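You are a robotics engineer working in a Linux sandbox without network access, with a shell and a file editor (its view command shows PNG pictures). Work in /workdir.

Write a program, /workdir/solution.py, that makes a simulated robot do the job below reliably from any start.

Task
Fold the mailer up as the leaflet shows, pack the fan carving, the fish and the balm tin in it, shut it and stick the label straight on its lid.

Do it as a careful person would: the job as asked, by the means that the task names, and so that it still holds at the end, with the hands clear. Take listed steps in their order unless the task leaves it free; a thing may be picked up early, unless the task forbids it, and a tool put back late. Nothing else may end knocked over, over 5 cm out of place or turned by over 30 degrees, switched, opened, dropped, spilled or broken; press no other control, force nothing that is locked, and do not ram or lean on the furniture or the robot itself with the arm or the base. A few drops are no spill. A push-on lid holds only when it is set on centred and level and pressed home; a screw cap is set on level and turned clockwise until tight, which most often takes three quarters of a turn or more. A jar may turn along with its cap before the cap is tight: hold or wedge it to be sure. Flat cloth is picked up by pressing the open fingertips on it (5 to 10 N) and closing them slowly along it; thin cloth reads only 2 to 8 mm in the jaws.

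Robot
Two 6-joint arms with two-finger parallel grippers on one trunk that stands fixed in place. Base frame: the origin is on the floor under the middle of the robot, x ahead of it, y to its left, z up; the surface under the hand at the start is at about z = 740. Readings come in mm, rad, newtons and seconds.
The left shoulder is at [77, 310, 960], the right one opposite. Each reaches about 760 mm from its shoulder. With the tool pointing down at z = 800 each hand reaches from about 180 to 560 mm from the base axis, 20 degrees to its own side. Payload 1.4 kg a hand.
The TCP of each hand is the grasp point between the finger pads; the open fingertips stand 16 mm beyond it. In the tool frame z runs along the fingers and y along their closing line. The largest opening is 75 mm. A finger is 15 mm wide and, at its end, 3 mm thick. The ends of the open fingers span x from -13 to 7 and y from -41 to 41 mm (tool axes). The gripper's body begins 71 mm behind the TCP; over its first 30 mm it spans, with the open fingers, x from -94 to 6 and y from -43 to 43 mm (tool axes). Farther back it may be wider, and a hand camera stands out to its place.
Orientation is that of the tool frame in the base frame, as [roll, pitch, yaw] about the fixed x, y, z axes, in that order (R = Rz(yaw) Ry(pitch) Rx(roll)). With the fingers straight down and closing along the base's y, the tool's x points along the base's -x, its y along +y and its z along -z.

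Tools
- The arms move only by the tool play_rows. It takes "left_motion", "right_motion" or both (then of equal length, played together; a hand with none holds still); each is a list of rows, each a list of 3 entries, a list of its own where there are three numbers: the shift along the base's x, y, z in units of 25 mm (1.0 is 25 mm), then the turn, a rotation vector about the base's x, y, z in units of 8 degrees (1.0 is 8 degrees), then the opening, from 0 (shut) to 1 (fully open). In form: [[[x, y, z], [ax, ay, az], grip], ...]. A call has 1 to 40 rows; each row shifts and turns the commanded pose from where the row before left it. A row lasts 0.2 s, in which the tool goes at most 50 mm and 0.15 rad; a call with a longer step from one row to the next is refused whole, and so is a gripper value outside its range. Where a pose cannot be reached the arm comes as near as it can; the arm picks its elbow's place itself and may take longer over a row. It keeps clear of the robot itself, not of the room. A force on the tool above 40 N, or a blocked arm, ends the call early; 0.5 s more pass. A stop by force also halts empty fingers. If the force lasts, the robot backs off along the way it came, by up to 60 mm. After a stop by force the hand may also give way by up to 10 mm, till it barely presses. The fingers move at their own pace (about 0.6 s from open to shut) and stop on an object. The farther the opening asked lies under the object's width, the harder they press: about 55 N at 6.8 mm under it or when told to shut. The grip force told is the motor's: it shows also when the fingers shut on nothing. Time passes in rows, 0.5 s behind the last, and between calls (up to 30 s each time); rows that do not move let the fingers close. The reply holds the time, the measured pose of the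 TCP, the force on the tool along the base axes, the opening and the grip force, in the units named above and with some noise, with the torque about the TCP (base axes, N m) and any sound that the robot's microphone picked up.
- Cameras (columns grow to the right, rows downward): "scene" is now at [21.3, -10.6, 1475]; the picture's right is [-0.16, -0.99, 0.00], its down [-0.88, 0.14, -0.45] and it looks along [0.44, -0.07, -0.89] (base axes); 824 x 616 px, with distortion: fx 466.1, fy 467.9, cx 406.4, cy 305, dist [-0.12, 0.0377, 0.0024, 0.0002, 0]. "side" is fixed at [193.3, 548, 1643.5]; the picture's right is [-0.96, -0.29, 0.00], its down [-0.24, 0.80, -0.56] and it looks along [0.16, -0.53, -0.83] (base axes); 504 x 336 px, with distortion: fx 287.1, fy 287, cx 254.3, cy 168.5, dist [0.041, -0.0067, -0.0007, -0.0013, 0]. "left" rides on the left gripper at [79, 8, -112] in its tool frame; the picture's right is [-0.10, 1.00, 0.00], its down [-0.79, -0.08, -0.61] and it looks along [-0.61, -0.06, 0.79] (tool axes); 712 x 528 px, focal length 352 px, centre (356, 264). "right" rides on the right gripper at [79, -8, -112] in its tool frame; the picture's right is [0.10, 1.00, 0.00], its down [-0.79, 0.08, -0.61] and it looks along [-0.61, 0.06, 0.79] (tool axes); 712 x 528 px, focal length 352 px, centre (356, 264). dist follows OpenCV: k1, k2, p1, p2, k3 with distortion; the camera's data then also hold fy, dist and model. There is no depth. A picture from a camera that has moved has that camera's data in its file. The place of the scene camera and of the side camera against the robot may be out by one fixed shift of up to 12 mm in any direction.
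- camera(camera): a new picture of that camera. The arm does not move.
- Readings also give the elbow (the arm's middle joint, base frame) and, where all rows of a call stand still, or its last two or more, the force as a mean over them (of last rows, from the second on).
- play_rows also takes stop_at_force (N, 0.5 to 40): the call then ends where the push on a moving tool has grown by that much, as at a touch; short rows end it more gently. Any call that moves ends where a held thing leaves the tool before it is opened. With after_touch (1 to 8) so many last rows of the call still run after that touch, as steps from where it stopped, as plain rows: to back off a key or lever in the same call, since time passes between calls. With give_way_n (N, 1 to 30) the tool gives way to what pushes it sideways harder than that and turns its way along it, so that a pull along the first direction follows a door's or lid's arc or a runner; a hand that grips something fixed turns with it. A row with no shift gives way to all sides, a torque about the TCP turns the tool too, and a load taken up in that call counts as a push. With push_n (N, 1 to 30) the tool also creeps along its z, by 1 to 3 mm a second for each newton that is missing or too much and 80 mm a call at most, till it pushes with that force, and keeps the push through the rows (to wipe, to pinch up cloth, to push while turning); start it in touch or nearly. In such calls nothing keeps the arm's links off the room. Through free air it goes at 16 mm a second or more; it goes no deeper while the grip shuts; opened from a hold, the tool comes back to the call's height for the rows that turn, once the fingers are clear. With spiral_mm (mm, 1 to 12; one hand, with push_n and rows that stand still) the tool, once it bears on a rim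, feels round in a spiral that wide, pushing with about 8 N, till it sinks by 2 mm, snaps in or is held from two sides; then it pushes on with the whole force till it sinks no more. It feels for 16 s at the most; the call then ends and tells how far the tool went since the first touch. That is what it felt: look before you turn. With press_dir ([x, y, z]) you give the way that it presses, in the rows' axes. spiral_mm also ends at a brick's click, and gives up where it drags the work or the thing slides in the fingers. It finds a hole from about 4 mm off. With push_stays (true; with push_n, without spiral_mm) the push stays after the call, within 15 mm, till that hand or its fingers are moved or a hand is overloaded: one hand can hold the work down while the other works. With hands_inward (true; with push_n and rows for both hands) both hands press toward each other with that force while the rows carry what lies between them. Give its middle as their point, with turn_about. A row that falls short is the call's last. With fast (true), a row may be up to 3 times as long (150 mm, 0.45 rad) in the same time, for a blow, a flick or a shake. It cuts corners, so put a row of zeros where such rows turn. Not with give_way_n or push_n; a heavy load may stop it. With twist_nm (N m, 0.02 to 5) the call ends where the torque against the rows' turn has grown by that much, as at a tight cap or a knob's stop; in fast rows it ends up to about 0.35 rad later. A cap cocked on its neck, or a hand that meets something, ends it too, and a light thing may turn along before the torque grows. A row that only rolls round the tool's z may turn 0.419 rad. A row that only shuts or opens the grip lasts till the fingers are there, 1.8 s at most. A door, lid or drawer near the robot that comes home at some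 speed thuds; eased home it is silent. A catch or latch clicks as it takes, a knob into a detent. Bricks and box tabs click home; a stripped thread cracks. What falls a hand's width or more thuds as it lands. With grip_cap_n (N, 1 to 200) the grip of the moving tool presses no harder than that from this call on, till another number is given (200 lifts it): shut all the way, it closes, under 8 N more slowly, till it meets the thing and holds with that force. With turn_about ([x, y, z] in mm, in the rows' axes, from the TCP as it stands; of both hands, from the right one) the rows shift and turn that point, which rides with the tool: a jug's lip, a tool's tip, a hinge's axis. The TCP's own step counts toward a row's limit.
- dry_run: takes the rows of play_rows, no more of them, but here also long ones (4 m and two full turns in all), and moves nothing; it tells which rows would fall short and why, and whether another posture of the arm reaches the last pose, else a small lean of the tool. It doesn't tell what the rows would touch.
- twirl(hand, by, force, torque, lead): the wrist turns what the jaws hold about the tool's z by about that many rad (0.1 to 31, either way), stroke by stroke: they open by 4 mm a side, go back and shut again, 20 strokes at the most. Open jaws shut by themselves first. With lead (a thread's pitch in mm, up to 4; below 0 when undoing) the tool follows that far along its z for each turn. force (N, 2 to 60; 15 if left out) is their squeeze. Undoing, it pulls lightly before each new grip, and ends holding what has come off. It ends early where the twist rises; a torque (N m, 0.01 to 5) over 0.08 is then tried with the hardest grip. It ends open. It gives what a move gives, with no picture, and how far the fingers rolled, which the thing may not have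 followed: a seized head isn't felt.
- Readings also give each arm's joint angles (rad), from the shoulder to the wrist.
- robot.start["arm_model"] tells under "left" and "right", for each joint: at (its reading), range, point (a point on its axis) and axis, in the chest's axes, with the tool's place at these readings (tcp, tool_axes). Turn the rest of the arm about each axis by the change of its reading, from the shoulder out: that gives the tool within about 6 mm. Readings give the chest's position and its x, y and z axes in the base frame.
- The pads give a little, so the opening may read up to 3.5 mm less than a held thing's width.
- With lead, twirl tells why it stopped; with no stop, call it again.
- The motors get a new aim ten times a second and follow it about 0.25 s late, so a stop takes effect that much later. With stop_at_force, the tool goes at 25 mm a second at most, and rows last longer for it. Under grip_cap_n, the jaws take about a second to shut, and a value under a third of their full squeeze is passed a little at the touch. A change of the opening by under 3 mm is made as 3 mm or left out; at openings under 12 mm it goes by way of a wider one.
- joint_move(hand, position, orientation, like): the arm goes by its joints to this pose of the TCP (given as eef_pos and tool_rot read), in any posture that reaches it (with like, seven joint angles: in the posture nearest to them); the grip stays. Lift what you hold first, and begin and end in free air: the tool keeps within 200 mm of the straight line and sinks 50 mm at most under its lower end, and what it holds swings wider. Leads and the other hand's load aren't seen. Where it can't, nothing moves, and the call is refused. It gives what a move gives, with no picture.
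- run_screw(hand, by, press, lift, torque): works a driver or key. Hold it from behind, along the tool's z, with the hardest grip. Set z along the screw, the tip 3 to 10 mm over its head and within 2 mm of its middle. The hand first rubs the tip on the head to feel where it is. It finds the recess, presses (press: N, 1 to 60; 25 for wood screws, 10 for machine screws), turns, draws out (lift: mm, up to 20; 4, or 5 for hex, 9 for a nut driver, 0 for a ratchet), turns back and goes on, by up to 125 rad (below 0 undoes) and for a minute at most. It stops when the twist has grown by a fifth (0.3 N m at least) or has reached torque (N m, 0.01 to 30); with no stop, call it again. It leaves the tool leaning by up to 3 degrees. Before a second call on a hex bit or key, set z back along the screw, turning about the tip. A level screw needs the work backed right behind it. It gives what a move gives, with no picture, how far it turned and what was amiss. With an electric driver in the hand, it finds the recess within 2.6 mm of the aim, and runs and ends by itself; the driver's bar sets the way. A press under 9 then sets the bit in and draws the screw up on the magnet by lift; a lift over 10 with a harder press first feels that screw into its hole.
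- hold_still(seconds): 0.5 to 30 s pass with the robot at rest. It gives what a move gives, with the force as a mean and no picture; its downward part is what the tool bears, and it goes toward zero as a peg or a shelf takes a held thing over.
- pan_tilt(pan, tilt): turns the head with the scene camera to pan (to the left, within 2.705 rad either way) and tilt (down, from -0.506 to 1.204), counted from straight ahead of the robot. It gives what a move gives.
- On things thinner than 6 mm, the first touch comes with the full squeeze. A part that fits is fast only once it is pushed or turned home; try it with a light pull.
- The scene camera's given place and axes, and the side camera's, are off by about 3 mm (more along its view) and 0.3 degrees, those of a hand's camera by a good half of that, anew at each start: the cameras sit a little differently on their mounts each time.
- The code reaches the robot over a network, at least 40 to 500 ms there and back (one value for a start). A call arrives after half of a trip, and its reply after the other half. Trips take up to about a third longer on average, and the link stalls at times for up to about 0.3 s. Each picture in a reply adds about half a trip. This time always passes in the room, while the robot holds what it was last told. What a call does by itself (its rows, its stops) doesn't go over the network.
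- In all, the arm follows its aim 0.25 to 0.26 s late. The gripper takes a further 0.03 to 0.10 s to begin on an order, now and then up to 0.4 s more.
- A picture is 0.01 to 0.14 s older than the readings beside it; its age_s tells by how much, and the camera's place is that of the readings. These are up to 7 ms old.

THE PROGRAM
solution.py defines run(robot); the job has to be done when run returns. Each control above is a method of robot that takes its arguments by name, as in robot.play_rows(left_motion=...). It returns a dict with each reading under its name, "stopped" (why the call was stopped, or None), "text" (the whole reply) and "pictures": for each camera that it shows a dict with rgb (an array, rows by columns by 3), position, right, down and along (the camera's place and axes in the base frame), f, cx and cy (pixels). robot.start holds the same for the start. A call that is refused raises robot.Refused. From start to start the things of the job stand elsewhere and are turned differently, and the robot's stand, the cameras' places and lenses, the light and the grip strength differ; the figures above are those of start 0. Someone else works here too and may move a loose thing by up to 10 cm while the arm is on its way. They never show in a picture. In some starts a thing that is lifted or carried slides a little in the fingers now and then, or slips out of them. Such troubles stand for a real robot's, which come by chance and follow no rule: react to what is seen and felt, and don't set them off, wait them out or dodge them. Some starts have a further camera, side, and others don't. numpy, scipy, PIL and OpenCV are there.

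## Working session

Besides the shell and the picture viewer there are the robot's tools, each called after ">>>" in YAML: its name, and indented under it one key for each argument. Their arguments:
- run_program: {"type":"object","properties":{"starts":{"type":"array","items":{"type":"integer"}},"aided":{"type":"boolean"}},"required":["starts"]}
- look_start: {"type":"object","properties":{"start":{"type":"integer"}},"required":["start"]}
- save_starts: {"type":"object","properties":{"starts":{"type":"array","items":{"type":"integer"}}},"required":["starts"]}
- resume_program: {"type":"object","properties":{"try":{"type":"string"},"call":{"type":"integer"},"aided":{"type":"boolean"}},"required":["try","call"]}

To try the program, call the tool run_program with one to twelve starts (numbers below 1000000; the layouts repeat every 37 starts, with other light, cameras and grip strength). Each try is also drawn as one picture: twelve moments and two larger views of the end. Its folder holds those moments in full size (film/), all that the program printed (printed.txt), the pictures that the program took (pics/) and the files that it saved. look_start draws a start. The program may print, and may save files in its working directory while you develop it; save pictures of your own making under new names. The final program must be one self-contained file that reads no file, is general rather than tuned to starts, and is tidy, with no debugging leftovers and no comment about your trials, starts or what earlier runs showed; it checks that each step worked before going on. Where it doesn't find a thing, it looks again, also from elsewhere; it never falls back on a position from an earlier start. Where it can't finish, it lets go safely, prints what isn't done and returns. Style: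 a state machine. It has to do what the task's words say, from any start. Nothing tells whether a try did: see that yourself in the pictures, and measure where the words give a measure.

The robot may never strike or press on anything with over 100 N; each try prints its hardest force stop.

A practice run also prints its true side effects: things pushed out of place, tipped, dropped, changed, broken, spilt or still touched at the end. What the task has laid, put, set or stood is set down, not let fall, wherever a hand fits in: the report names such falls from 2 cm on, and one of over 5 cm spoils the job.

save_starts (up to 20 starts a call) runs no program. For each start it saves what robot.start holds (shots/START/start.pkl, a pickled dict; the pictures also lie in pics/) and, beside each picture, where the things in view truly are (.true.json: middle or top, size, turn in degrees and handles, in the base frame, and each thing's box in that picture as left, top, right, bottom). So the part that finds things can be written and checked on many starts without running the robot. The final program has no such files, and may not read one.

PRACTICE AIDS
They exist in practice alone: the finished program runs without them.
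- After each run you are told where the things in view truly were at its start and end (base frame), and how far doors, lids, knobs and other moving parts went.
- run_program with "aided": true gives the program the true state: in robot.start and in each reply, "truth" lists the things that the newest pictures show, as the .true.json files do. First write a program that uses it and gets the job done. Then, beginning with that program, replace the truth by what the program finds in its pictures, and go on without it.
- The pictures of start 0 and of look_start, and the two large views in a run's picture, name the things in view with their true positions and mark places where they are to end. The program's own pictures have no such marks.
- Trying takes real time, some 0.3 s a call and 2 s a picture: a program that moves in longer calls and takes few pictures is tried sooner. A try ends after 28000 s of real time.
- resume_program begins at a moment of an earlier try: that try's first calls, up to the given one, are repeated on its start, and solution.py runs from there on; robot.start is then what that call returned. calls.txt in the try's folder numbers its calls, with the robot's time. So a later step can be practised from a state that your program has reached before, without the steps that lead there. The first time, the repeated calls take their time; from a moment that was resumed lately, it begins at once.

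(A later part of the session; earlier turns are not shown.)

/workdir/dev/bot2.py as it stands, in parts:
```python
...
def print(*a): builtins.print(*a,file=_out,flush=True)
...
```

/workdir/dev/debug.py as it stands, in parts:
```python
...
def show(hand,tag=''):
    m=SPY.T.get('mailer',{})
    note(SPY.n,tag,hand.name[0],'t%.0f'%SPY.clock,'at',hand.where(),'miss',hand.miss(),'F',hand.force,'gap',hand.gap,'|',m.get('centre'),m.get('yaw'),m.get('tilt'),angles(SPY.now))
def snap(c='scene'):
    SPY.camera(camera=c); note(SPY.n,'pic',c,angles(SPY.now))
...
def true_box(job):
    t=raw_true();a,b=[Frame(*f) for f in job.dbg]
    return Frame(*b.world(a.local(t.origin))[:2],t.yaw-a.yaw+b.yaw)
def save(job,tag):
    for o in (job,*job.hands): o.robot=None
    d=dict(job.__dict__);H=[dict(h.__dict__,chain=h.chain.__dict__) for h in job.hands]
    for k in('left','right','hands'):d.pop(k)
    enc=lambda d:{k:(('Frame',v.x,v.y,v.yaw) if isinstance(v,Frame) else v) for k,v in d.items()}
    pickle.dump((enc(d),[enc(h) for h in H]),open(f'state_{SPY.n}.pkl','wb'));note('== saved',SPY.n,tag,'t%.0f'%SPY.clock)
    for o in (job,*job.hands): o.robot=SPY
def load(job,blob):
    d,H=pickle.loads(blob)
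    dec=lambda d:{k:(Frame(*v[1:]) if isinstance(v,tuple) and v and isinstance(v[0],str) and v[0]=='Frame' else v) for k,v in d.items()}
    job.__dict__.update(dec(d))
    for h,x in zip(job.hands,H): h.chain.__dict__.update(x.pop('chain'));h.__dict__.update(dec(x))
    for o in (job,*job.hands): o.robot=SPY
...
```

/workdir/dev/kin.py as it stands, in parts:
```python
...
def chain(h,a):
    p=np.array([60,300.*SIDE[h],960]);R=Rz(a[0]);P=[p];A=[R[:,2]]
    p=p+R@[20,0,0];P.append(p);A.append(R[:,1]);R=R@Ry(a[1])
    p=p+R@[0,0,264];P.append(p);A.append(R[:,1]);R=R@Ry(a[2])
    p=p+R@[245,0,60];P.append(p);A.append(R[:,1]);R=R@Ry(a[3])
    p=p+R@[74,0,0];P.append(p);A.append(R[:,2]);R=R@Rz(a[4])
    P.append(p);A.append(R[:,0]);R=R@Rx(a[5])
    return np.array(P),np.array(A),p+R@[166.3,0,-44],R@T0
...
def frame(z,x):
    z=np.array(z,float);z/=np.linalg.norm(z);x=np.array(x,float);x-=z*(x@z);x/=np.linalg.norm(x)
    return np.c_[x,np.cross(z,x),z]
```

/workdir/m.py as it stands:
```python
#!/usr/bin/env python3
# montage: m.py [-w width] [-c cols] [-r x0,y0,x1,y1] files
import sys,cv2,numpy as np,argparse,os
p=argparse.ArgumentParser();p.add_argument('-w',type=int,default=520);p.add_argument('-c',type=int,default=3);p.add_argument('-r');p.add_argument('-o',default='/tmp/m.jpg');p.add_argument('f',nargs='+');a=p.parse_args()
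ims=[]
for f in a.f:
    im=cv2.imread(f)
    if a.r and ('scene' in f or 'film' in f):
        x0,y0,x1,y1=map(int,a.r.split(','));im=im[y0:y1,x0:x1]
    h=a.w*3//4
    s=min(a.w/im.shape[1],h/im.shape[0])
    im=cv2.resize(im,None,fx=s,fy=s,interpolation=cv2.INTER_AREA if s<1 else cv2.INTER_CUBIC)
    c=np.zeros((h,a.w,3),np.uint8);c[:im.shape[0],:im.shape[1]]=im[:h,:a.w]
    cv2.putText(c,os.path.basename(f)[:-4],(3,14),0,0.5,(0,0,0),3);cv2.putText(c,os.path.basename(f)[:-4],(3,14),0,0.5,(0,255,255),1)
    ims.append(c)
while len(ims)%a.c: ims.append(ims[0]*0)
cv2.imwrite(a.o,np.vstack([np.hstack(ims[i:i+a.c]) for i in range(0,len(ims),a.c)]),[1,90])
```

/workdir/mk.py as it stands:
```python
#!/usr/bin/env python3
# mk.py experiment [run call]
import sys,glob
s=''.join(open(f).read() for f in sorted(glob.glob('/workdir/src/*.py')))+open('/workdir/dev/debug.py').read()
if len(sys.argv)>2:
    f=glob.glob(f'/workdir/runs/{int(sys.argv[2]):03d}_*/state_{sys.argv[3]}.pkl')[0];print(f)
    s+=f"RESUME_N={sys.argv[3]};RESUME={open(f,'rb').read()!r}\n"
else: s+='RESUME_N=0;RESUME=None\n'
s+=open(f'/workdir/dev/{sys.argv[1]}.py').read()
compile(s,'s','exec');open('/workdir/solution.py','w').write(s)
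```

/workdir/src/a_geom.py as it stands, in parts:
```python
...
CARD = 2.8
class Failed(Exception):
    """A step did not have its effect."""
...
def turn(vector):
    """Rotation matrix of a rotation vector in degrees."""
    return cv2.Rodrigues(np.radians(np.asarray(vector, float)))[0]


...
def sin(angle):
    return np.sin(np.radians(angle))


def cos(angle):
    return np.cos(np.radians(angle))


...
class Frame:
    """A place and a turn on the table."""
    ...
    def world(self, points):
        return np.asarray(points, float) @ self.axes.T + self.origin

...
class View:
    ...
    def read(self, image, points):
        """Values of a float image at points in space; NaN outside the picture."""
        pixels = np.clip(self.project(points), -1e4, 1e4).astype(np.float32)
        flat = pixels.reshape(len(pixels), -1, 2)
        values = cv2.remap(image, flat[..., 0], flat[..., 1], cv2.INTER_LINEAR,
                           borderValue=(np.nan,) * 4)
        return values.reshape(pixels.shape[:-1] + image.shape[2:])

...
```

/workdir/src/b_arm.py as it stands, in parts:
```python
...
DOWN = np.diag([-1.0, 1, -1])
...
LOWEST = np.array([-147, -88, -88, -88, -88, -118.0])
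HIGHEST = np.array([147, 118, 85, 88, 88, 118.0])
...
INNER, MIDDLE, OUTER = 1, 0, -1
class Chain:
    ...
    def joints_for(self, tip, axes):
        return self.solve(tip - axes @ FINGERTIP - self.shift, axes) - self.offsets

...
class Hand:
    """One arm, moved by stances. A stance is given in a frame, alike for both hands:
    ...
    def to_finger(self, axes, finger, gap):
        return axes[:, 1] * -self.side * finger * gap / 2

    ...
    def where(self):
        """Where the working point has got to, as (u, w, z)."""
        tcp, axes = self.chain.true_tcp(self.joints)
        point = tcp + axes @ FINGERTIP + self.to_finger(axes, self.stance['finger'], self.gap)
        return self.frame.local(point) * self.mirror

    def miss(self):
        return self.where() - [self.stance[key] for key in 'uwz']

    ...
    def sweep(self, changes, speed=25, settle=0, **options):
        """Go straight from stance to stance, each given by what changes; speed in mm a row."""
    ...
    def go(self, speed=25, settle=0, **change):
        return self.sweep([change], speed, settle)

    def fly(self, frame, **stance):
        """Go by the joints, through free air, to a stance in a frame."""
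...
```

>>> run_program:
  starts: [28]
  aided: true

```text
start 28: the program ran to its end; ended at 97 s after 64 calls; force stops 0; side effects: parcel left side is still touched; parcel left inner is still touched; picture: runs/013_start28/film.png
truly, at the start (base frame, mm): mailer middle [341.0, -122.0, 741.0], turned -86.0 degrees; fan carving middle [563.0, 209.0, 757.0], turned -92.0 degrees; mailer inside top [345.0, -122.0, 743.0], turned -86.0 degrees; fish middle [483.0, 213.0, 757.0], turned -92.0 degrees; balm tin middle [403.0, 215.0, 757.0], turned -92.0 degrees; label middle [462.0, -435.0, 815.0], turned -90.0 degrees; mailer front wall middle [243.0, -130.0, 741.0], turned to 0.0 degrees (shut 90.0, open 0.0); mailer back wall middle [439.0, -115.0, 741.0], turned to -0.0 degrees (shut 90.0, open 0.0); mailer right outer wall middle [351.0, -257.0, 741.0], turned to 0.0 degrees (shut 90.0, open 0.0); mailer left outer wall middle [331.0, 12.0, 741.0], turned to 0.0 degrees (shut 90.0, open 0.0); yellow duster middle [308.0, 366.0, 758.0], its own corners [[218.0, 404.0, 741.0], [199.0, 359.0, 741.0], [398.0, 365.0, 741.0], [348.0, 435.0, 743.0]], 31% lying open; mailer right front ear middle [253.0, -252.0, 741.0], turned to -0.0 degrees (shut 90.0, open 0.0); mailer left front ear middle [235.0, -7.0, 741.0], turned to -0.0 degrees (shut 90.0, open 0.0); mailer right back ear middle [446.0, -238.0, 741.0], turned to 0.0 degrees (shut 90.0, open 0.0); mailer left back ear middle [428.0, 7.0, 741.0], turned to 0.0 degrees (shut 90.0, open 0.0); mailer right wall top middle [354.0, -297.0, 741.0], turned to 0.0 degrees (shut 90.0, open 0.0)
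truly, at the end (base frame, mm): mailer middle [333.0, -126.0, 742.0], turned -88.0 degrees; fan carving middle [563.0, 209.0, 757.0], turned -92.0 degrees; mailer inside top [337.0, -126.0, 743.0], turned -88.0 degrees; fish middle [483.0, 213.0, 757.0], turned -92.0 degrees; balm tin middle [403.0, 215.0, 757.0], turned -92.0 degrees; label middle [462.0, -435.0, 815.0], turned -90.0 degrees; mailer left wall top middle [328.0, 49.0, 741.0], turned to -0.1 degrees (shut 90.0, open 0.0); mailer left inner wall middle [327.0, 88.0, 741.0], turned to 0.2 degrees (shut 90.0, open 0.0); mailer left outer wall middle [329.0, 9.0, 741.0], turned to -0.0 degrees (shut 90.0, open 0.0); mailer right wall top middle [338.0, -301.0, 742.0], turned to 0.2 degrees (shut 90.0, open 0.0); mailer right inner wall middle [339.0, -340.0, 742.0], turned to 0.2 degrees (shut 90.0, open 0.0); mailer right outer wall middle [336.0, -261.0, 742.0], turned to -0.2 degrees (shut 90.0, open 0.0); mailer left front ear middle [233.0, -6.0, 742.0], turned to 0.4 degrees (shut 90.0, open 0.0); mailer right back ear middle [433.0, -246.0, 742.0], turned to 0.1 degrees (shut 90.0, open 0.0); mailer left back ear middle [426.0, -1.0, 742.0], turned to 0.7 degrees (shut 90.0, open 0.0); mailer right front ear middle [240.0, -251.0, 742.0], turned to -0.2 degrees (shut 90.0, open 0.0)
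truly, parts that move: mailer front wall turns from 90 (shut) to 0 (open) degrees: 0 at the start, 0 to 0 on the way, -0 at the end; mailer back wall turns from 90 (shut) to 0 (open) degrees: -0 at the start, -0 to 3.8 on the way, 0.2 at the end; mailer right outer wall turns from 90 (shut) to 0 (open) degrees: 0 at the start, -0.2 to 0 on the way, -0.2 at the end; mailer left outer wall turns from 90 (shut) to 0 (open) degrees: 0 at the start, 0 to 10.2 on the way, -0 at the end; mailer right front ear turns from 90 (shut) to 0 (open) degrees: -0 at the start, -0.2 to -0 on the way, -0.2 at the end; mailer left front ear turns from 90 (shut) to 0 (open) degrees: -0 at the start, -0 to 9.3 on the way, 0.4 at the end; mailer right back ear turns from 90 (shut) to 0 (open) degrees: 0 at the start, 0 to 0.1 on the way, 0.1 at the end; mailer left back ear turns from 90 (shut) to 0 (open) degrees: 0 at the start, 0 to 8.9 on the way, 0.7 at the end
```

```bash
cd /workdir; cat > o.sh <<'E'
#!/bin/bash
# o.sh [n last pictures]
d=$(ls -d /workdir/runs/* | tail -1); echo $d; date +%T; cat $d/out.txt
python3 /workdir/m.py -w ${2:-480} -r 200,130,680,490 $(ls $d/c[0-9]*.png | tail -${1:-6})
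E
chmod +x o.sh; ./o.sh
```

```text
/workdir/runs/013_start28
09:19:45
survey 8 [1.3 1.8 1.8 0.5 2.2 1.8 1.4 1.8] [-0.1 -0.   0.5 -3.   1.2  0.8] [-0.2 -6.9  3.4] [ 0. -0.  0.]
survey 8 [1.9 1.  2.9 1.6 2.  2.  4.  4. ] [ 0.1 -0.4  0.4  1.2 -1.2 -3.8] [14.3 -1.6  1.1] [-0.  0.  0.]
== saved 42 calibrated t66
44 hold l t72 at [ -7.5 172.5   0.6] miss [-7.5  7.5 -2.2] F [-5.1  3.3 30.9] gap 74.7 | [341.0, -122.0, 741.0] -86.0 0 
46 touch 2.0 r t79 at [134.2 103.7   1.1] miss [-2.8 -1.3  5.1] F [-4.2  0.8 14.9] gap 44.8 | [341.0, -123.0, 741.0] -86.0 0 
47 pic right 
48 press r t81 at [131.1 103.4   1.5] miss [-0.9 -1.6  3.1] F [5.8 1.9 9.9] gap 45.5 | [341.0, -123.0, 742.0] -86.0 0 
49 10 r t83 at [125.9 103.6  11. ] miss [-5.1 -1.4 -3.2] F [ 7.8  1.2 -2.4] gap 45.1 | [339.0, -123.0, 745.0] -86.0 2 Lo=2 Lfe=2 B=1 Lbe=2
50 30 r t84 at [122.7 102.9  31.5] miss [ 0.1 -2.1 -5.7] F [ 8.9  1.  -3.5] gap 45.5 | [337.0, -123.0, 754.0] -87.0 7 Lo=7 Lfe=6 B=3 Lbe=6
51 45 r t85 at [116.7 104.4  47.1] miss [ 5.3 -0.6 -4.7] F [ 9.8  0.3 -2.5] gap 45.5 | [333.0, -124.0, 762.0] -88.0 11 Lt=1 Lo=10 Lfe=9 B=4 Lbe=9
52 pic right Lt=1 Lo=10 Lfe=9 B=4 Lbe=9
53 pic scene Lt=1 Lo=10 Lfe=9 B=4 Lbe=9
== saved 53 45 t85
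54 55 r t87 at [101.6 103.4  52.3] miss [ 3.9 -1.6 -1.3] F [ 5.3  1.5 -2.4] gap 45.1 | [333.0, -126.0, 742.0] -89.0 0 Lbe=1
55 65 r t88 at [ 85.6 105.7  58.6] miss [-2.6  0.7 -0.5] F [ 4.6  1.5 -1. ] gap 45.1 | [333.0, -126.0, 742.0] -89.0 0 Lbe=1
56 75 r t89 at [ 76.1 106.1  62.1] miss [-1.7  1.1 -0.8] F [ 5.4  1.5 -2.4] gap 45.1 | [333.0, -126.0, 742.0] -89.0 0 Lbe=1
57 85 r t91 at [ 65.4 105.5  64.1] miss [-1.6  0.5 -0.6] F [ 4.4  1.7 -1.7] gap 45.1 | [333.0, -126.0, 742.0] -88.0 0 Lbe=1
58 95 r t92 at [ 51.  106.   61.2] miss [-5.   1.  -3.5] F [ 3.7  0.8 -2. ] gap 45.1 | [333.0, -126.0, 742.0] -88.0 0 Lbe=1
59 105 r t93 at [ 40.3 106.8  57.9] miss [-4.9  1.8 -4.9] F [ 0.  -0.8  3.5] gap 45.1 | [333.0, -126.0, 742.0] -88.0 0 Lbe=1
60 115 r t94 at [ 28.8 107.1  51.9] miss [-6.1  2.1 -7.2] F [1.1 0.4 2.4] gap 45.1 | [333.0, -126.0, 742.0] -88.0 0 Lbe=1
61 pic scene Lbe=1
62 pic right Lbe=1
63 out r t97 at [ 31.9 191.2  56. ] miss [-2.9  1.2 -3.1] F [ 1.   1.5 -1.2] gap 45.1 | [333.0, -126.0, 742.0] -88.0 0 Lbe=1
64 pic scene Lbe=1
```

View /tmp/m.jpg

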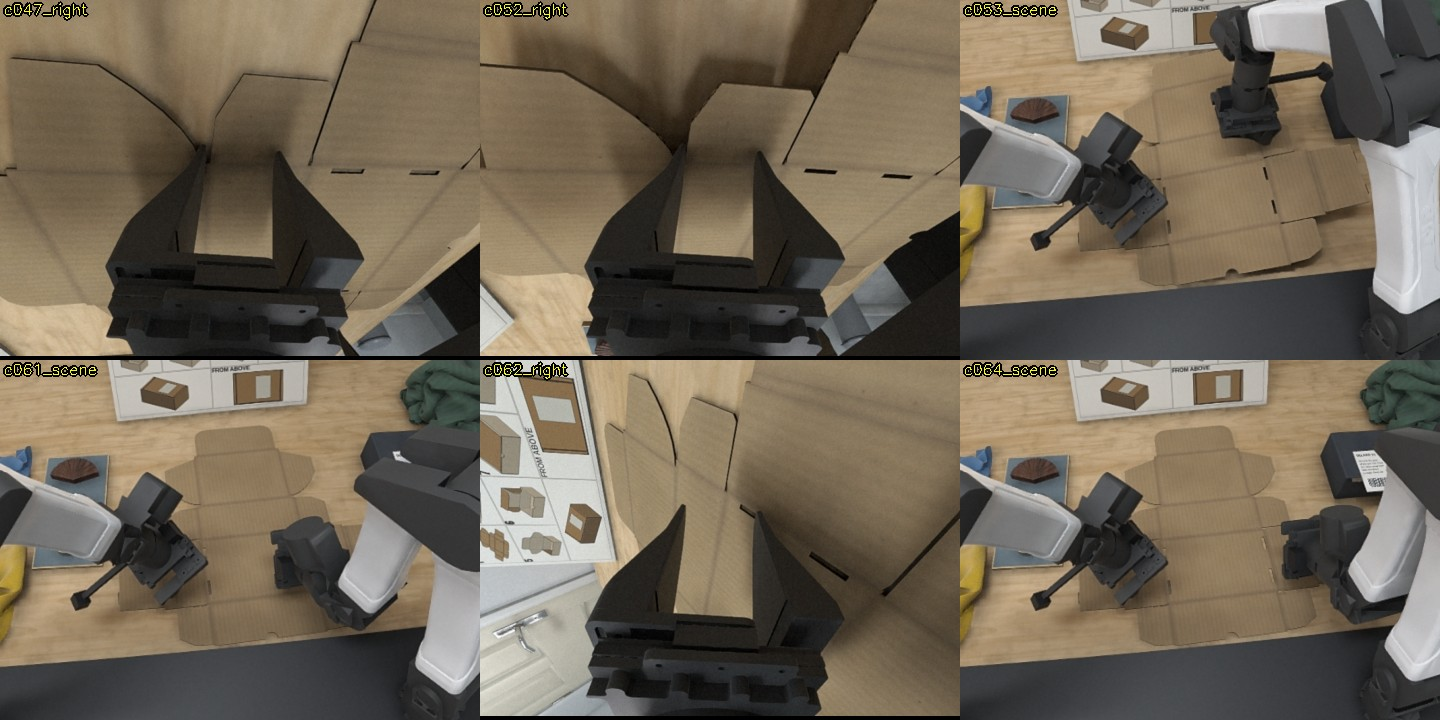

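```bash
cd /workdir; cat > dev/reach.py <<'E'
import pickle
for f in 'a_geom b_arm'.split(): exec(open(f'/workdir/src/{f}.py').read())
np.set_printoptions(precision=0,suppress=True,linewidth=200)
_s=pickle.load(open('/workdir/shots/0/start.pkl','rb'))
HR=Hand(None,'right',_s)
def raw(h,frame,st):
    axes = (frame.axes @ turn([0, 0, -h.side * st['heading']]) @ turn([-h.side * st['roll'], 0, 0]) @ turn([0, -st['pitch'], 0]) @ DOWN)
    point = frame.world(h.mirror * [st['u'], st['w'], st['z']])
    return h.chain.joints_for(point - h.to_finger(axes, st['finger'], st['gap']), axes)
def reach(X=335,**st):
    s=f'{st}'.replace("'",'').ljust(72);st={**Hand.PLAIN,**st}
    for D in (128,180,230,280,330,400,472):
        j=raw(HR,Frame(X,D-300),st);m=np.minimum(j-LOWEST,HIGHEST-j);m[2]=min(m[2],j[2]+70)
        s+=f' {D}:{m.min():4.0f}/{m.argmin()+1}'
    print(s)
E
cat > /tmp/t.py <<'E'
exec(open('/workdir/dev/reach.py').read())
for hd in (-40,-20,0,20):
  for p in (0,30): reach(u=-25,w=45,z=3,heading=hd,roll=50,pitch=p)
for hd in (60,90,110):
  for r in (0,-20): reach(u=-25,w=45,z=3,heading=hd,roll=r,pitch=42)
reach(u=134,w=105,z=0,heading=90,roll=6,gap=45,finger=-1)
reach(u=30,w=105,z=60,heading=90,roll=-45,gap=45,finger=-1)
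for hd in (0,35): reach(u=115,w=90,z=20,heading=hd,roll=55)
reach(u=-137,w=50,z=0,heading=90,roll=-6,gap=60,finger=1)
reach(u=0,w=254,z=0,heading=0,roll=6,gap=45,finger=-1)
reach(u=0,w=254,z=0,heading=0,roll=6,pitch=20,gap=45,finger=-1)
reach(u=-5,w=98,z=20,heading=0,roll=0,pitch=28)
reach(u=-5,w=98,z=140,heading=0,roll=40,pitch=28)
reach(u=-5,w=200,z=10,heading=0,roll=55,pitch=10)
reach(u=70,w=140,z=50,heading=90,pitch=60)
reach(u=70,w=140,z=40,heading=60,pitch=55)
reach(u=45,w=60,z=30,heading=45,pitch=50)
reach(u=45,w=60,z=30,heading=0,pitch=50)
E
python3 /tmp/t.py
```

```text
{u: -25, w: 45, z: 3, heading: -40, roll: 50, pitch: 0}                  128:  15/3 180:  11/3 230:  12/3 280:  15/3 330:  21/3 400:  29/6 472:  24/6
{u: -25, w: 45, z: 3, heading: -40, roll: 50, pitch: 30}                 128: -40/4 180: -27/4 230:  -5/4 280:  12/3 330:  19/6 400:  13/6 472:   9/6
{u: -25, w: 45, z: 3, heading: -20, roll: 50, pitch: 0}                  128:  32/3 180:  27/3 230:  25/3 280:  26/3 330:  30/3 400:  39/3 472:  42/6
{u: -25, w: 45, z: 3, heading: -20, roll: 50, pitch: 30}                 128:  -3/4 180: -14/4 230: -11/4 280:  -0/4 330:  12/4 400:  27/4 472:  32/6
{u: -25, w: 45, z: 3, heading: 0, roll: 50, pitch: 0}                    128:  39/5 180:  38/5 230:  39/5 280:  41/5 330:  45/5 400:  50/5 472:  55/5
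{u: -25, w: 45, z: 3, heading: 0, roll: 50, pitch: 30}                   128:  15/3 180:  11/3 230:  12/3 280:  11/4 330:  15/4 400:  25/4 472:  35/4
{u: -25, w: 45, z: 3, heading: 20, roll: 50, pitch: 0}                   128:  38/4 180:  41/5 230:  39/5 280:  38/5 330:  38/5 400:  40/5 472:  43/5
{u: -25, w: 45, z: 3, heading: 20, roll: 50, pitch: 30}                  128:  32/5 180:  27/3 230:  25/3 280:  26/3 330:  30/3 400:  36/4 472:  43/4
{u: -25, w: 45, z: 3, heading: 60, roll: 0, pitch: 42}                   128:  16/3 180:  16/3 230:  19/3 280:  24/3 330:  32/3 400:  45/3 472:  62/3
{u: -25, w: 45, z: 3, heading: 60, roll: -20, pitch: 42}                 128:   1/3 180:   5/3 230:  11/3 280:  19/3 330:  29/3 400:  45/3 472:  63/3
{u: -25, w: 45, z: 3, heading: 90, roll: 0, pitch: 42}                   128:  26/6 180:  32/3 230:  33/3 280:  36/3 330:  42/3 400:  53/3 472:  64/5
{u: -25, w: 45, z: 3, heading: 90, roll: -20, pitch: 42}                 128:  15/3 180:  13/3 230:  15/3 280:  20/3 330:  28/3 400:  41/3 472:  57/3
{u: -25, w: 45, z: 3, heading: 110, roll: 0, pitch: 42}                  128:   1/6 180:  15/6 230:  27/6 280:  39/6 330:  48/5 400:  50/5 472:  53/5
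{u: -25, w: 45, z: 3, heading: 110, roll: -20, pitch: 42}                128:  -7/6 180:  11/6 230:  26/3 280:  29/3 330:  34/3 400:  45/3 472:  60/3
{u: 134, w: 105, z: 0, heading: 90, roll: 6, gap: 45, finger: -1}        128:  37/6 180:  39/4 230:  36/4 280:  32/4 330:  26/4 400:   3/3 472:  -6/3
{u: 30, w: 105, z: 60, heading: 90, roll: -45, gap: 45, finger: -1}      128:   4/3 180:  11/3 230:  20/3 280:  30/3 330:  41/3 400:  48/5 472:  47/5
{u: 115, w: 90, z: 20, heading: 0, roll: 55}                             128:  25/4 180:  34/5 230:  33/5 280:  33/5 330:  35/5 400:  38/5 472:  42/5
{u: 115, w: 90, z: 20, heading: 35, roll: 55}                            128: -27/4 180: -24/4 230: -20/4 280: -16/4 330: -11/4 400:  -6/3 472:  -6/3
{u: -137, w: 50, z: 0, heading: 90, roll: -6, gap: 60, finger: 1}        128:  19/3 180:  28/3 230:  38/3 280:  49/3 330:  59/4 400:  49/4 472:  35/4
{u: 0, w: 254, z: 0, heading: 0, roll: 6, gap: 45, finger: -1}           128:  56/4 180:  55/3 230:  52/3 280:  52/3 330:  54/3 400:  60/4 472:  56/4
{u: 0, w: 254, z: 0, heading: 0, roll: 6, pitch: 20, gap: 45, finger: -1} 128:  37/3 180:  32/3 230:  30/3 280:  29/3 330:  32/3 400:  39/3 472:  50/3
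{u: -5, w: 98, z: 20, heading: 0, roll: 0, pitch: 28}                    128:  21/3 180:  24/3 230:  30/3 280:  37/3 330:  47/3 400:  62/3 472:  60/4
{u: -5, w: 98, z: 140, heading: 0, roll: 40, pitch: 28}                  128:  35/3 180:  29/3 230:  26/3 280:  26/3 330:  29/3 400:  37/3 472:  49/3
{u: -5, w: 200, z: 10, heading: 0, roll: 55, pitch: 10}                  128:  28/4 180:  37/5 230:  34/5 280:  32/5 330:  33/5 400:  34/3 472:  37/3
{u: 70, w: 140, z: 50, heading: 90, pitch: 60}                           128: -13/6 180:  -1/6 230:  13/6 280:  28/5 330:  29/5 400:  33/5 472:  39/5
{u: 70, w: 140, z: 40, heading: 60, pitch: 55}                           128:  34/5 180:  36/5 230:  33/3 280:  31/3 330:  32/3 400:  37/3 472:  47/3
{u: 45, w: 60, z: 30, heading: 45, pitch: 50}                            128:  21/3 180:  20/3 230:  23/3 280:  27/3 330:  34/3 400:  46/3 472:  62/3
{u: 45, w: 60, z: 30, heading: 0, pitch: 50}                             128:  13/3 180:  19/3 230:  26/3 280:  36/3 330:  46/3 400:  47/5 472:  45/5
```

```bash
cd /workdir; cat > dev/x2.py <<'E'
def hold(h,box,F=10,**k):
    h.fly(box,z=40,**k)
    h.sweep([dict(z=10),dict(z=1,speed=3),dict(z=CARD,push=[0,0,-F])])
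def touch(h):
    h.sweep([dict(z=7),dict(z=-4,speed=3)])
    return h.where()[2]+0.06*h.force[2]
def experiment(job):
    L,R=job.hands;box=job.box
    hold(L,box,u=-25,w=45,heading=20,roll=48,pitch=15);show(L,'hold')
    R.fly(box,u=138,w=106,z=40,heading=90,roll=6,gap=45,finger=OUTER)
    z=touch(R);show(R,'touch %.1f'%z)
    R.sweep([dict(z=z-3.5),dict(u=132,push=[-11,0,0],speed=1)]);show(R,'press')
    def arc(a,r,F,**k): return dict(u=61.5+r*cos(a),z=z+r*sin(a),push=[-F*cos(a),0,-F*sin(a)],**k)
    R.sweep([arc(a,70.5,8) for a in np.arange(0,11,2.5)]);show(R,10)
    R.sweep([arc(a,70.5,8) for a in np.arange(15,31,5)]);show(R,30)
    R.sweep([arc(a,70.5,7) for a in np.arange(35,46,5)]);show(R,45);snap('right');snap()
    save(job,'45')
    for a in range(55,120,10):
        R.sweep([arc(a,63,0,roll=min(6,66-a))],speed=5);show(R,a)
    snap();snap('right')
    R.go(w=190,speed=10);show(R,'out');snap();snap('right')
    save(job,'out')
E
./mk.py x2 13 42
```

```text
/workdir/runs/013_start28/state_42.pkl
```

>>> resume_program:
  try: "013_start28"
  call: 42
  aided: true

```text
start 28: the program ran to its end; ended at 98 s after 22 calls; force stops 0; side effects: parcel is still touched; picture: runs/014_start28/film.png
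truly, at the start (base frame, mm): mailer middle [341.0, -122.0, 741.0], turned -86.0 degrees; fan carving middle [563.0, 209.0, 757.0], turned -92.0 degrees; mailer inside top [345.0, -122.0, 743.0], turned -86.0 degrees; fish middle [483.0, 213.0, 757.0], turned -92.0 degrees; balm tin middle [403.0, 215.0, 757.0], turned -92.0 degrees; label middle [462.0, -435.0, 815.0], turned -90.0 degrees; mailer front wall middle [243.0, -130.0, 741.0], turned to 0.0 degrees (shut 90.0, open 0.0); mailer back wall middle [439.0, -115.0, 741.0], turned to -0.0 degrees (shut 90.0, open 0.0); mailer right outer wall middle [351.0, -257.0, 741.0], turned to 0.0 degrees (shut 90.0, open 0.0); mailer left outer wall middle [331.0, 12.0, 741.0], turned to 0.0 degrees (shut 90.0, open 0.0); yellow duster middle [308.0, 366.0, 758.0], its own corners [[218.0, 404.0, 741.0], [199.0, 359.0, 741.0], [398.0, 365.0, 741.0], [348.0, 435.0, 743.0]], 31% lying open; mailer right front ear middle [253.0, -252.0, 741.0], turned to -0.0 degrees (shut 90.0, open 0.0); mailer left front ear middle [235.0, -7.0, 741.0], turned to -0.0 degrees (shut 90.0, open 0.0); mailer right back ear middle [446.0, -238.0, 741.0], turned to 0.0 degrees (shut 90.0, open 0.0); mailer left back ear middle [428.0, 7.0, 741.0], turned to 0.0 degrees (shut 90.0, open 0.0); mailer right wall top middle [354.0, -297.0, 741.0], turned to 0.0 degrees (shut 90.0, open 0.0)
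truly, at the end (base frame, mm): mailer middle [336.0, -124.0, 741.0], turned -88.0 degrees; fan carving middle [563.0, 209.0, 757.0], turned -92.0 degrees; mailer inside top [340.0, -123.0, 743.0], turned -88.0 degrees; fish middle [483.0, 213.0, 757.0], turned -92.0 degrees; balm tin middle [403.0, 215.0, 757.0], turned -92.0 degrees; label middle [462.0, -435.0, 815.0], turned -90.0 degrees; mailer right wall top middle [342.0, -298.0, 742.0], turned to -0.0 degrees (shut 90.0, open 0.0); mailer right inner wall middle [344.0, -338.0, 742.0], turned to -0.0 degrees (shut 90.0, open 0.0); mailer right outer wall middle [341.0, -259.0, 742.0], turned to 0.0 degrees (shut 90.0, open 0.0); mailer left outer wall middle [332.0, 11.0, 741.0], turned to 0.0 degrees (shut 90.0, open 0.0); mailer front wall middle [239.0, -127.0, 742.0], turned to 0.1 degrees (shut 90.0, open 0.0); mailer left front ear middle [235.0, -4.0, 742.0], turned to 0.0 degrees (shut 90.0, open 0.0); mailer right back ear middle [437.0, -243.0, 742.0], turned to 0.0 degrees (shut 90.0, open 0.0); mailer left wall top middle [330.0, 51.0, 742.0], turned to -0.0 degrees (shut 90.0, open 0.0); mailer back wall middle [434.0, -120.0, 742.0], turned to 0.0 degrees (shut 90.0, open 0.0); mailer right front ear middle [244.0, -250.0, 742.0], turned to 0.0 degrees (shut 90.0, open 0.0)
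truly, parts that move: mailer front wall turns from 90 (shut) to 0 (open) degrees: 0 at the start, 0 to 0.1 on the way, 0.1 at the end; mailer back wall turns from 90 (shut) to 0 (open) degrees: -0 at the start, -0 to -0 on the way, 0 at the end; mailer right outer wall turns from 90 (shut) to 0 (open) degrees: 0 at the start, 0 to 0 on the way, 0 at the end; mailer left outer wall turns from 90 (shut) to 0 (open) degrees: 0 at the start, 0 to 0 on the way, 0 at the end; mailer right front ear turns from 90 (shut) to 0 (open) degrees: -0 at the start, -0 to -0 on the way, 0 at the end; mailer left front ear turns from 90 (shut) to 0 (open) degrees: -0 at the start, -0 to -0 on the way, 0 at the end; mailer right back ear turns from 90 (shut) to 0 (open) degrees: 0 at the start, 0 to 0 on the way, 0 at the end; mailer left back ear turns from 90 (shut) to 0 (open) degrees: 0 at the start, 0 to 0 on the way, 0 at the end
```

```bash
cd /workdir; ./o.sh
```

```text
/workdir/runs/014_start28
09:24:57
44 hold l t72 at [-25.8  42.8   3.9] miss [-0.8 -2.2  1.1] F [ 2.2 -1.9  4.8] gap 0.0 | [341.0, -123.0, 741.0] -86.0 0 
46 touch 2.0 r t79 at [134.1 105.1   1.1] miss [-3.9 -0.9  5.1] F [-3.2  0.8 15. ] gap 44.0 | [341.0, -122.0, 741.0] -86.0 0 
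47 press r t81 at [130.8 104.4   1.4] miss [-1.2 -1.6  3. ] F [ 1.  -0.6 10.3] gap 44.8 | [341.0, -122.0, 741.0] -86.0 0 
48 10 r t83 at [108.6 106.   10.8] miss [-22.3   0.   -3.4] F [ 5.5  1.  -2.8] gap 44.4 | [336.0, -124.0, 741.0] -88.0 0 
49 30 r t84 at [ 98.3 106.5  32. ] miss [-24.3   0.5  -5.2] F [ 5.1  1.9 -1.6] gap 44.4 | [336.0, -124.0, 741.0] -88.0 0 
50 45 r t85 at [ 94.3 105.   46.6] miss [-17.1  -1.   -5.2] F [ 5.2  0.8 -1.5] gap 44.4 | [336.0, -124.0, 741.0] -88.0 0 
51 pic right 
52 pic scene 
== saved 52 45 t85
53 55 r t87 at [ 95.9 103.1  51.7] miss [-1.8 -2.9 -1.9] F [ 6.3  2.5 -1.8] gap 44.4 | [336.0, -124.0, 741.0] -88.0 0 
54 65 r t88 at [ 85.5 106.3  58.4] miss [-2.7  0.3 -0.7] F [ 4.3  0.5 -1.2] gap 44.4 | [336.0, -124.0, 741.0] -88.0 0 
55 75 r t90 at [ 72.4 106.9  61.1] miss [-5.4  0.9 -1.7] F [ 3.5  1.6 -2. ] gap 44.4 | [336.0, -124.0, 741.0] -88.0 0 
56 85 r t91 at [ 61.8 107.5  62.2] miss [-5.2  1.5 -2.5] F [ 3.2  0.3 -1.1] gap 44.4 | [336.0, -124.0, 741.0] -88.0 0 
57 95 r t92 at [ 51.1 106.8  61.1] miss [-4.9  0.8 -3.6] F [ 2.3  1.2 -1.8] gap 44.4 | [336.0, -124.0, 741.0] -88.0 0 
58 105 r t93 at [ 40.9 107.   58.4] miss [-4.3  1.  -4.4] F [ 1.1 -0.2  3.7] gap 44.4 | [336.0, -124.0, 741.0] -88.0 0 
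59 115 r t94 at [ 27.9 108.5  51.9] miss [-6.9  2.5 -7.2] F [ 0.4 -0.2  3. ] gap 44.4 | [336.0, -124.0, 741.0] -88.0 0 
60 pic scene 
61 pic right 
62 out r t97 at [ 31.6 190.3  55.2] miss [-3.2  0.3 -3.8] F [0.1 0.  3.2] gap 44.4 | [336.0, -124.0, 741.0] -88.0 0 
63 pic scene 
64 pic right 
== saved 64 out t97
```

View /tmp/m.jpg

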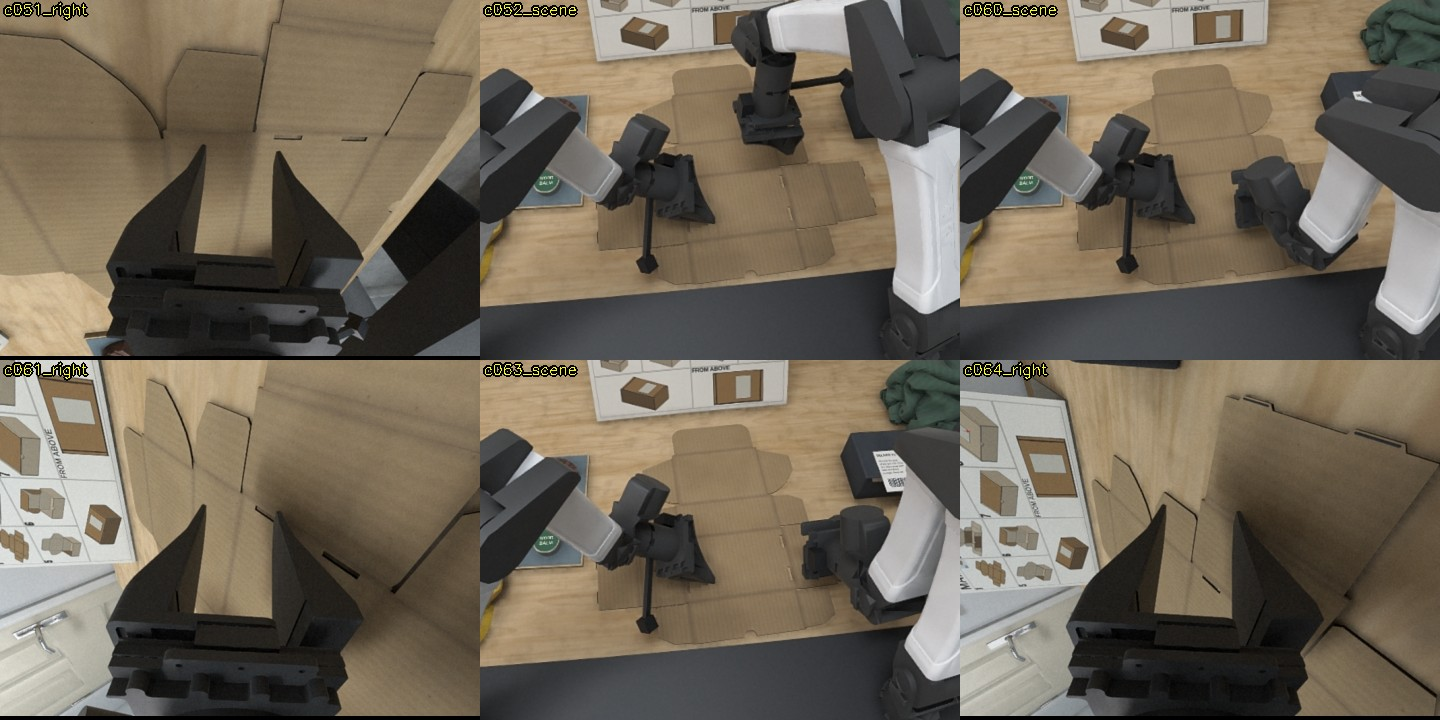

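```bash
cd /workdir; cat > src/f_moves.py <<'E'

# ---------------------------------------------------------------- folding moves

HALF_DEPTH = 61.5
WALL = 73.0
EAR_HINGE, EAR = 95.0, 57.5
SIDE_HINGE, SIDE_EDGE, ROLL_HINGE = 98.2, 250.0, 175.0
NO_PUSH = (0, 0, 0)


def press_down(hand, frame, above=45, force=20, **stance):
    """Set the fingertips on the card and leave them pressing."""
    hand.fly(frame, z=above, **stance)
    hand.sweep([dict(z=12), dict(z=-1, speed=4)])
    hand.sweep([dict(z=hand.where()[2], push=(0, 0, -0.6 * force))])


def feel_table(hand):
    """Lower the working point on the table, and give the height at which it touches."""
    hand.sweep([dict(z=8), dict(z=-4, speed=3)])
    return hand.where()[2] + np.clip(0.06 * hand.force[2], 0, 1.2)


def on_arc(key, hinge, angle, radius, height=CARD / 2, force=0.0, **rest):
    """The stance on a flap that is folded up by an angle, pushing toward its hinge."""
    out = np.sign(hinge) * cos(angle)
    push = -force * np.array([out * (key == 'u'), out * (key == 'w'), sin(angle)])
    return {key: hinge + radius * out, 'z': height + radius * sin(angle), 'push': push, **rest}


def lift_by_edge(hand, key, hinge, length, angle):
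    """Raise a flap that lies flat by the friction of a finger pad against its edge."""
    for attempt in range(4):
        hand.go(**{key: hinge + np.sign(hinge) * (length + 6 + 2 * attempt)}, z=14, push=NO_PUSH)
        table = feel_table(hand)
        hand.sweep([on_arc(key, hinge, 0, length + 6 * (1 - share), table - 3.5, 11 * share)
                    for share in np.linspace(0, 1, 6)])
        hand.sweep([on_arc(key, hinge, a, length, table, 8) for a in np.arange(0, 12.6, 2.5)])
        show(hand, 'lift %.1f' % table)
        if hand.miss()['uw'.index(key)] * np.sign(hinge) > -8:
            hand.sweep([on_arc(key, hinge, a, length, table, 7) for a in np.linspace(17, angle, 7)])
            return
    raise Failed('a flap slips off the finger')


def crease_back_ear(hand, box):
    """Fold a back ear over on the flat back wall, so far that it springs back to upright."""
    hand.fly(box, u=88, w=160, z=45, roll=6, gap=45, finger=OUTER)
    lift_by_edge(hand, 'w', EAR_HINGE, EAR, 45)
    show(hand, 'ear45')
    hand.sweep([dict(w=EAR_HINGE, z=42, push=NO_PUSH), on_arc('w', EAR_HINGE, 120, 42)]
               + [on_arc('w', EAR_HINGE, a, 42, CARD, gap=20) for a in (140, 155, 164)], speed=9)
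    show(hand, 'ear165')
    hand.go(z=70, w=40)


def lift_front_wall(hand, box):
    hand.fly(box, u=-125, w=40, z=70, heading=90, roll=-6, pitch=10, gap=55, finger=INNER)
    lift_by_edge(hand, 'u', -HALF_DEPTH, WALL, 45)
    show(hand, 'front45')
    hand.sweep([dict(u=-50, z=54, push=NO_PUSH, gap=35)], speed=9)
    show(hand, 'front100')


def crease_front_wall(hand):
    hand.sweep([on_arc('u', -HALF_DEPTH, a, 55, CARD, gap=20, roll=0) for a in (115, 130, 145, 155, 162)], speed=9)
    show(hand, 'front160')
    hand.sweep([on_arc('u', -HALF_DEPTH, a, 58, CARD, gap=30) for a in (140, 115, 85)] + [dict(z=100)], speed=15)

E
cat > dev/x2.py <<'E'
def experiment(job):
    L,R=job.hands;box=job.box
    press_down(L,box,u=40,w=30,heading=90,pitch=42,gap=60);show(L,'hold')
    lift_front_wall(R,box);snap();snap('right')
    R.go(u=-115,speed=15);show(R,'back')
    L.go(z=30,push=NO_PUSH)
    box=true_box(job)
    press_down(L,box,u=100,w=35,above=30,heading=75,pitch=40,gap=60);show(L,'hold')
    R.frame=box
    R.go(u=-55,speed=12)
    crease_front_wall(R);show(R,'front done');snap()
    save(job,'front')
    box=true_box(job)
    crease_back_ear(R,box);show(R,'ear done');snap()
    L.go(z=60,push=NO_PUSH);L.go(w=120)
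    box=true_box(job)
    press_down(R,box,u=100,w=25,above=50,heading=80,pitch=35,gap=60);show(R,'hold')
    crease_back_ear(L,box);show(L,'ear done');snap();snap('left')
    save(job,'ears')
E
./mk.py x2 13 42
```

```text
/workdir/runs/013_start28/state_42.pkl
```

>>> resume_program:
  try: "013_start28"
  call: 42
  aided: true

```text
start 28: the program ran to its end; ended at 101 s after 20 calls; force stops 0; side effects: parcel is still touched; picture: runs/015_start28/film.png
truly, at the start (base frame, mm): mailer middle [341.0, -122.0, 741.0], turned -86.0 degrees; fan carving middle [563.0, 209.0, 757.0], turned -92.0 degrees; mailer inside top [345.0, -122.0, 743.0], turned -86.0 degrees; fish middle [483.0, 213.0, 757.0], turned -92.0 degrees; balm tin middle [403.0, 215.0, 757.0], turned -92.0 degrees; label middle [462.0, -435.0, 815.0], turned -90.0 degrees; mailer front wall middle [243.0, -130.0, 741.0], turned to 0.0 degrees (shut 90.0, open 0.0); mailer back wall middle [439.0, -115.0, 741.0], turned to -0.0 degrees (shut 90.0, open 0.0); mailer right outer wall middle [351.0, -257.0, 741.0], turned to 0.0 degrees (shut 90.0, open 0.0); mailer left outer wall middle [331.0, 12.0, 741.0], turned to 0.0 degrees (shut 90.0, open 0.0); yellow duster middle [308.0, 366.0, 758.0], its own corners [[218.0, 404.0, 741.0], [199.0, 359.0, 741.0], [398.0, 365.0, 741.0], [348.0, 435.0, 743.0]], 31% lying open; mailer right front ear middle [253.0, -252.0, 741.0], turned to -0.0 degrees (shut 90.0, open 0.0); mailer left front ear middle [235.0, -7.0, 741.0], turned to -0.0 degrees (shut 90.0, open 0.0); mailer right back ear middle [446.0, -238.0, 741.0], turned to 0.0 degrees (shut 90.0, open 0.0); mailer left back ear middle [428.0, 7.0, 741.0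], turned to 0.0 degrees (shut 90.0, open 0.0); mailer right wall top middle [354.0, -297.0, 741.0], turned to 0.0 degrees (shut 90.0, open 0.0)
truly, at the end (base frame, mm): mailer middle [346.0, -132.0, 741.0], turned -86.0 degrees; fan carving middle [563.0, 209.0, 757.0], turned -92.0 degrees; mailer inside top [350.0, -131.0, 743.0], turned -86.0 degrees; fish middle [483.0, 213.0, 757.0], turned -92.0 degrees; balm tin middle [403.0, 215.0, 757.0], turned -92.0 degrees; label middle [462.0, -435.0, 815.0], turned -90.0 degrees; mailer back wall middle [444.0, -125.0, 741.0], turned to 0.0 degrees (shut 90.0, open 0.0); mailer left outer wall middle [337.0, 3.0, 741.0], turned to 0.0 degrees (shut 90.0, open 0.0); mailer left back ear middle [435.0, -3.0, 742.0], turned to 0.0 degrees (shut 90.0, open 0.0); mailer front wall middle [248.0, -138.0, 742.0], turned to 0.0 degrees (shut 90.0, open 0.0); mailer left wall top middle [335.0, 43.0, 741.0], turned to -0.0 degrees (shut 90.0, open 0.0); mailer right front ear middle [257.0, -260.0, 742.0], turned to -0.0 degrees (shut 90.0, open 0.0); mailer left front ear middle [242.0, -15.0, 742.0], turned to 0.0 degrees (shut 90.0, open 0.0); mailer lid middle [540.0, -120.0, 741.0], turned to -0.0 degrees (shut 90.0, open 0.0); mailer left inner wall middle [332.0, 82.0, 741.0], turned to -0.0 degrees (shut 90.0, open 0.0); mailer left lid wing middle [533.0, -5.0, 742.0], turned to 0.0 degrees (shut 90.0, open 0.0)
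truly, parts that move: mailer front wall turns from 90 (shut) to 0 (open) degrees: 0 at the start, 0 to 0 on the way, 0 at the end; mailer back wall turns from 90 (shut) to 0 (open) degrees: -0 at the start, -0 to -0 on the way, 0 at the end; mailer right outer wall turns from 90 (shut) to 0 (open) degrees: 0 at the start, 0 to 0 on the way, 0 at the end; mailer left outer wall turns from 90 (shut) to 0 (open) degrees: 0 at the start, 0 to 0 on the way, 0 at the end; mailer right front ear turns from 90 (shut) to 0 (open) degrees: -0 at the start, -0 to -0 on the way, -0 at the end; mailer left front ear turns from 90 (shut) to 0 (open) degrees: -0 at the start, -0 to -0 on the way, 0 at the end; mailer right back ear turns from 90 (shut) to 0 (open) degrees: 0 at the start, 0 to 0 on the way, 0 at the end; mailer left back ear turns from 90 (shut) to 0 (open) degrees: 0 at the start, 0 to 0 on the way, 0 at the end
```

```bash
cd /workdir; ./o.sh
```

```text
/workdir/runs/015_start28
09:29:08
45 hold l t73 at [40.4 23.8  7.8] miss [ 0.4 -6.2  0.7] F [ 2.9 -1.7  4.9] gap 59.6 | [346.0, -132.0, 741.0] -86.0 0 
50 lift 4.8 r t84 at [-111.8   34.6   29.9] miss [20.9 -5.4  9.3] F [ 0.1  0.4 -3.5] gap 55.1 | [346.0, -132.0, 741.0] -86.0 0 
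54 lift 4.8 r t90 at [-107.5   33.6   31.6] miss [25.3 -6.4 11. ] F [-0.3 -0.2 -2.5] gap 55.1 | [346.0, -132.0, 741.0] -86.0 0 
58 lift 19.8 r t95 at [-106.4   32.9   62.9] miss [26.4 -7.1 27.4] F [ 0.7 -0.3 -3.2] gap 55.1 | [346.0, -132.0, 741.0] -86.0 0 
62 lift 36.3 r t101 at [-106.1   34.2   96.1] miss [26.6 -5.8 44. ] F [ 0.7 -0.2 -2.2] gap 55.1 | [346.0, -132.0, 741.0] -86.0 0 
Traceback (most recent call last):
  File "solution.py", line 646, in run
    try: experiment(job)
         ~~~~~~~~~~^^^^^
  File "solution.py", line 653, in experiment
    lift_front_wall(R,box);snap();snap('right')
    ~~~~~~~~~~~~~~~^^^^^^^
  File "solution.py", line 500, in lift_front_wall
    lift_by_edge(hand, 'u', -HALF_DEPTH, WALL, 45)
    ~~~~~~~~~~~~^^^^^^^^^^^^^^^^^^^^^^^^^^^^^^^^^^
  File "solution.py", line 484, in lift_by_edge
    raise Failed('a flap slips off the finger')
<run_path>.Failed: a flap slips off the finger
ls: cannot access '/workdir/runs/015_start28/c[0-9]*.png': No such file or directory
usage: m.py [-h] [-w W] [-c C] [-r R] [-o O] f [f ...]
m.py: error: the following arguments are required: f
```

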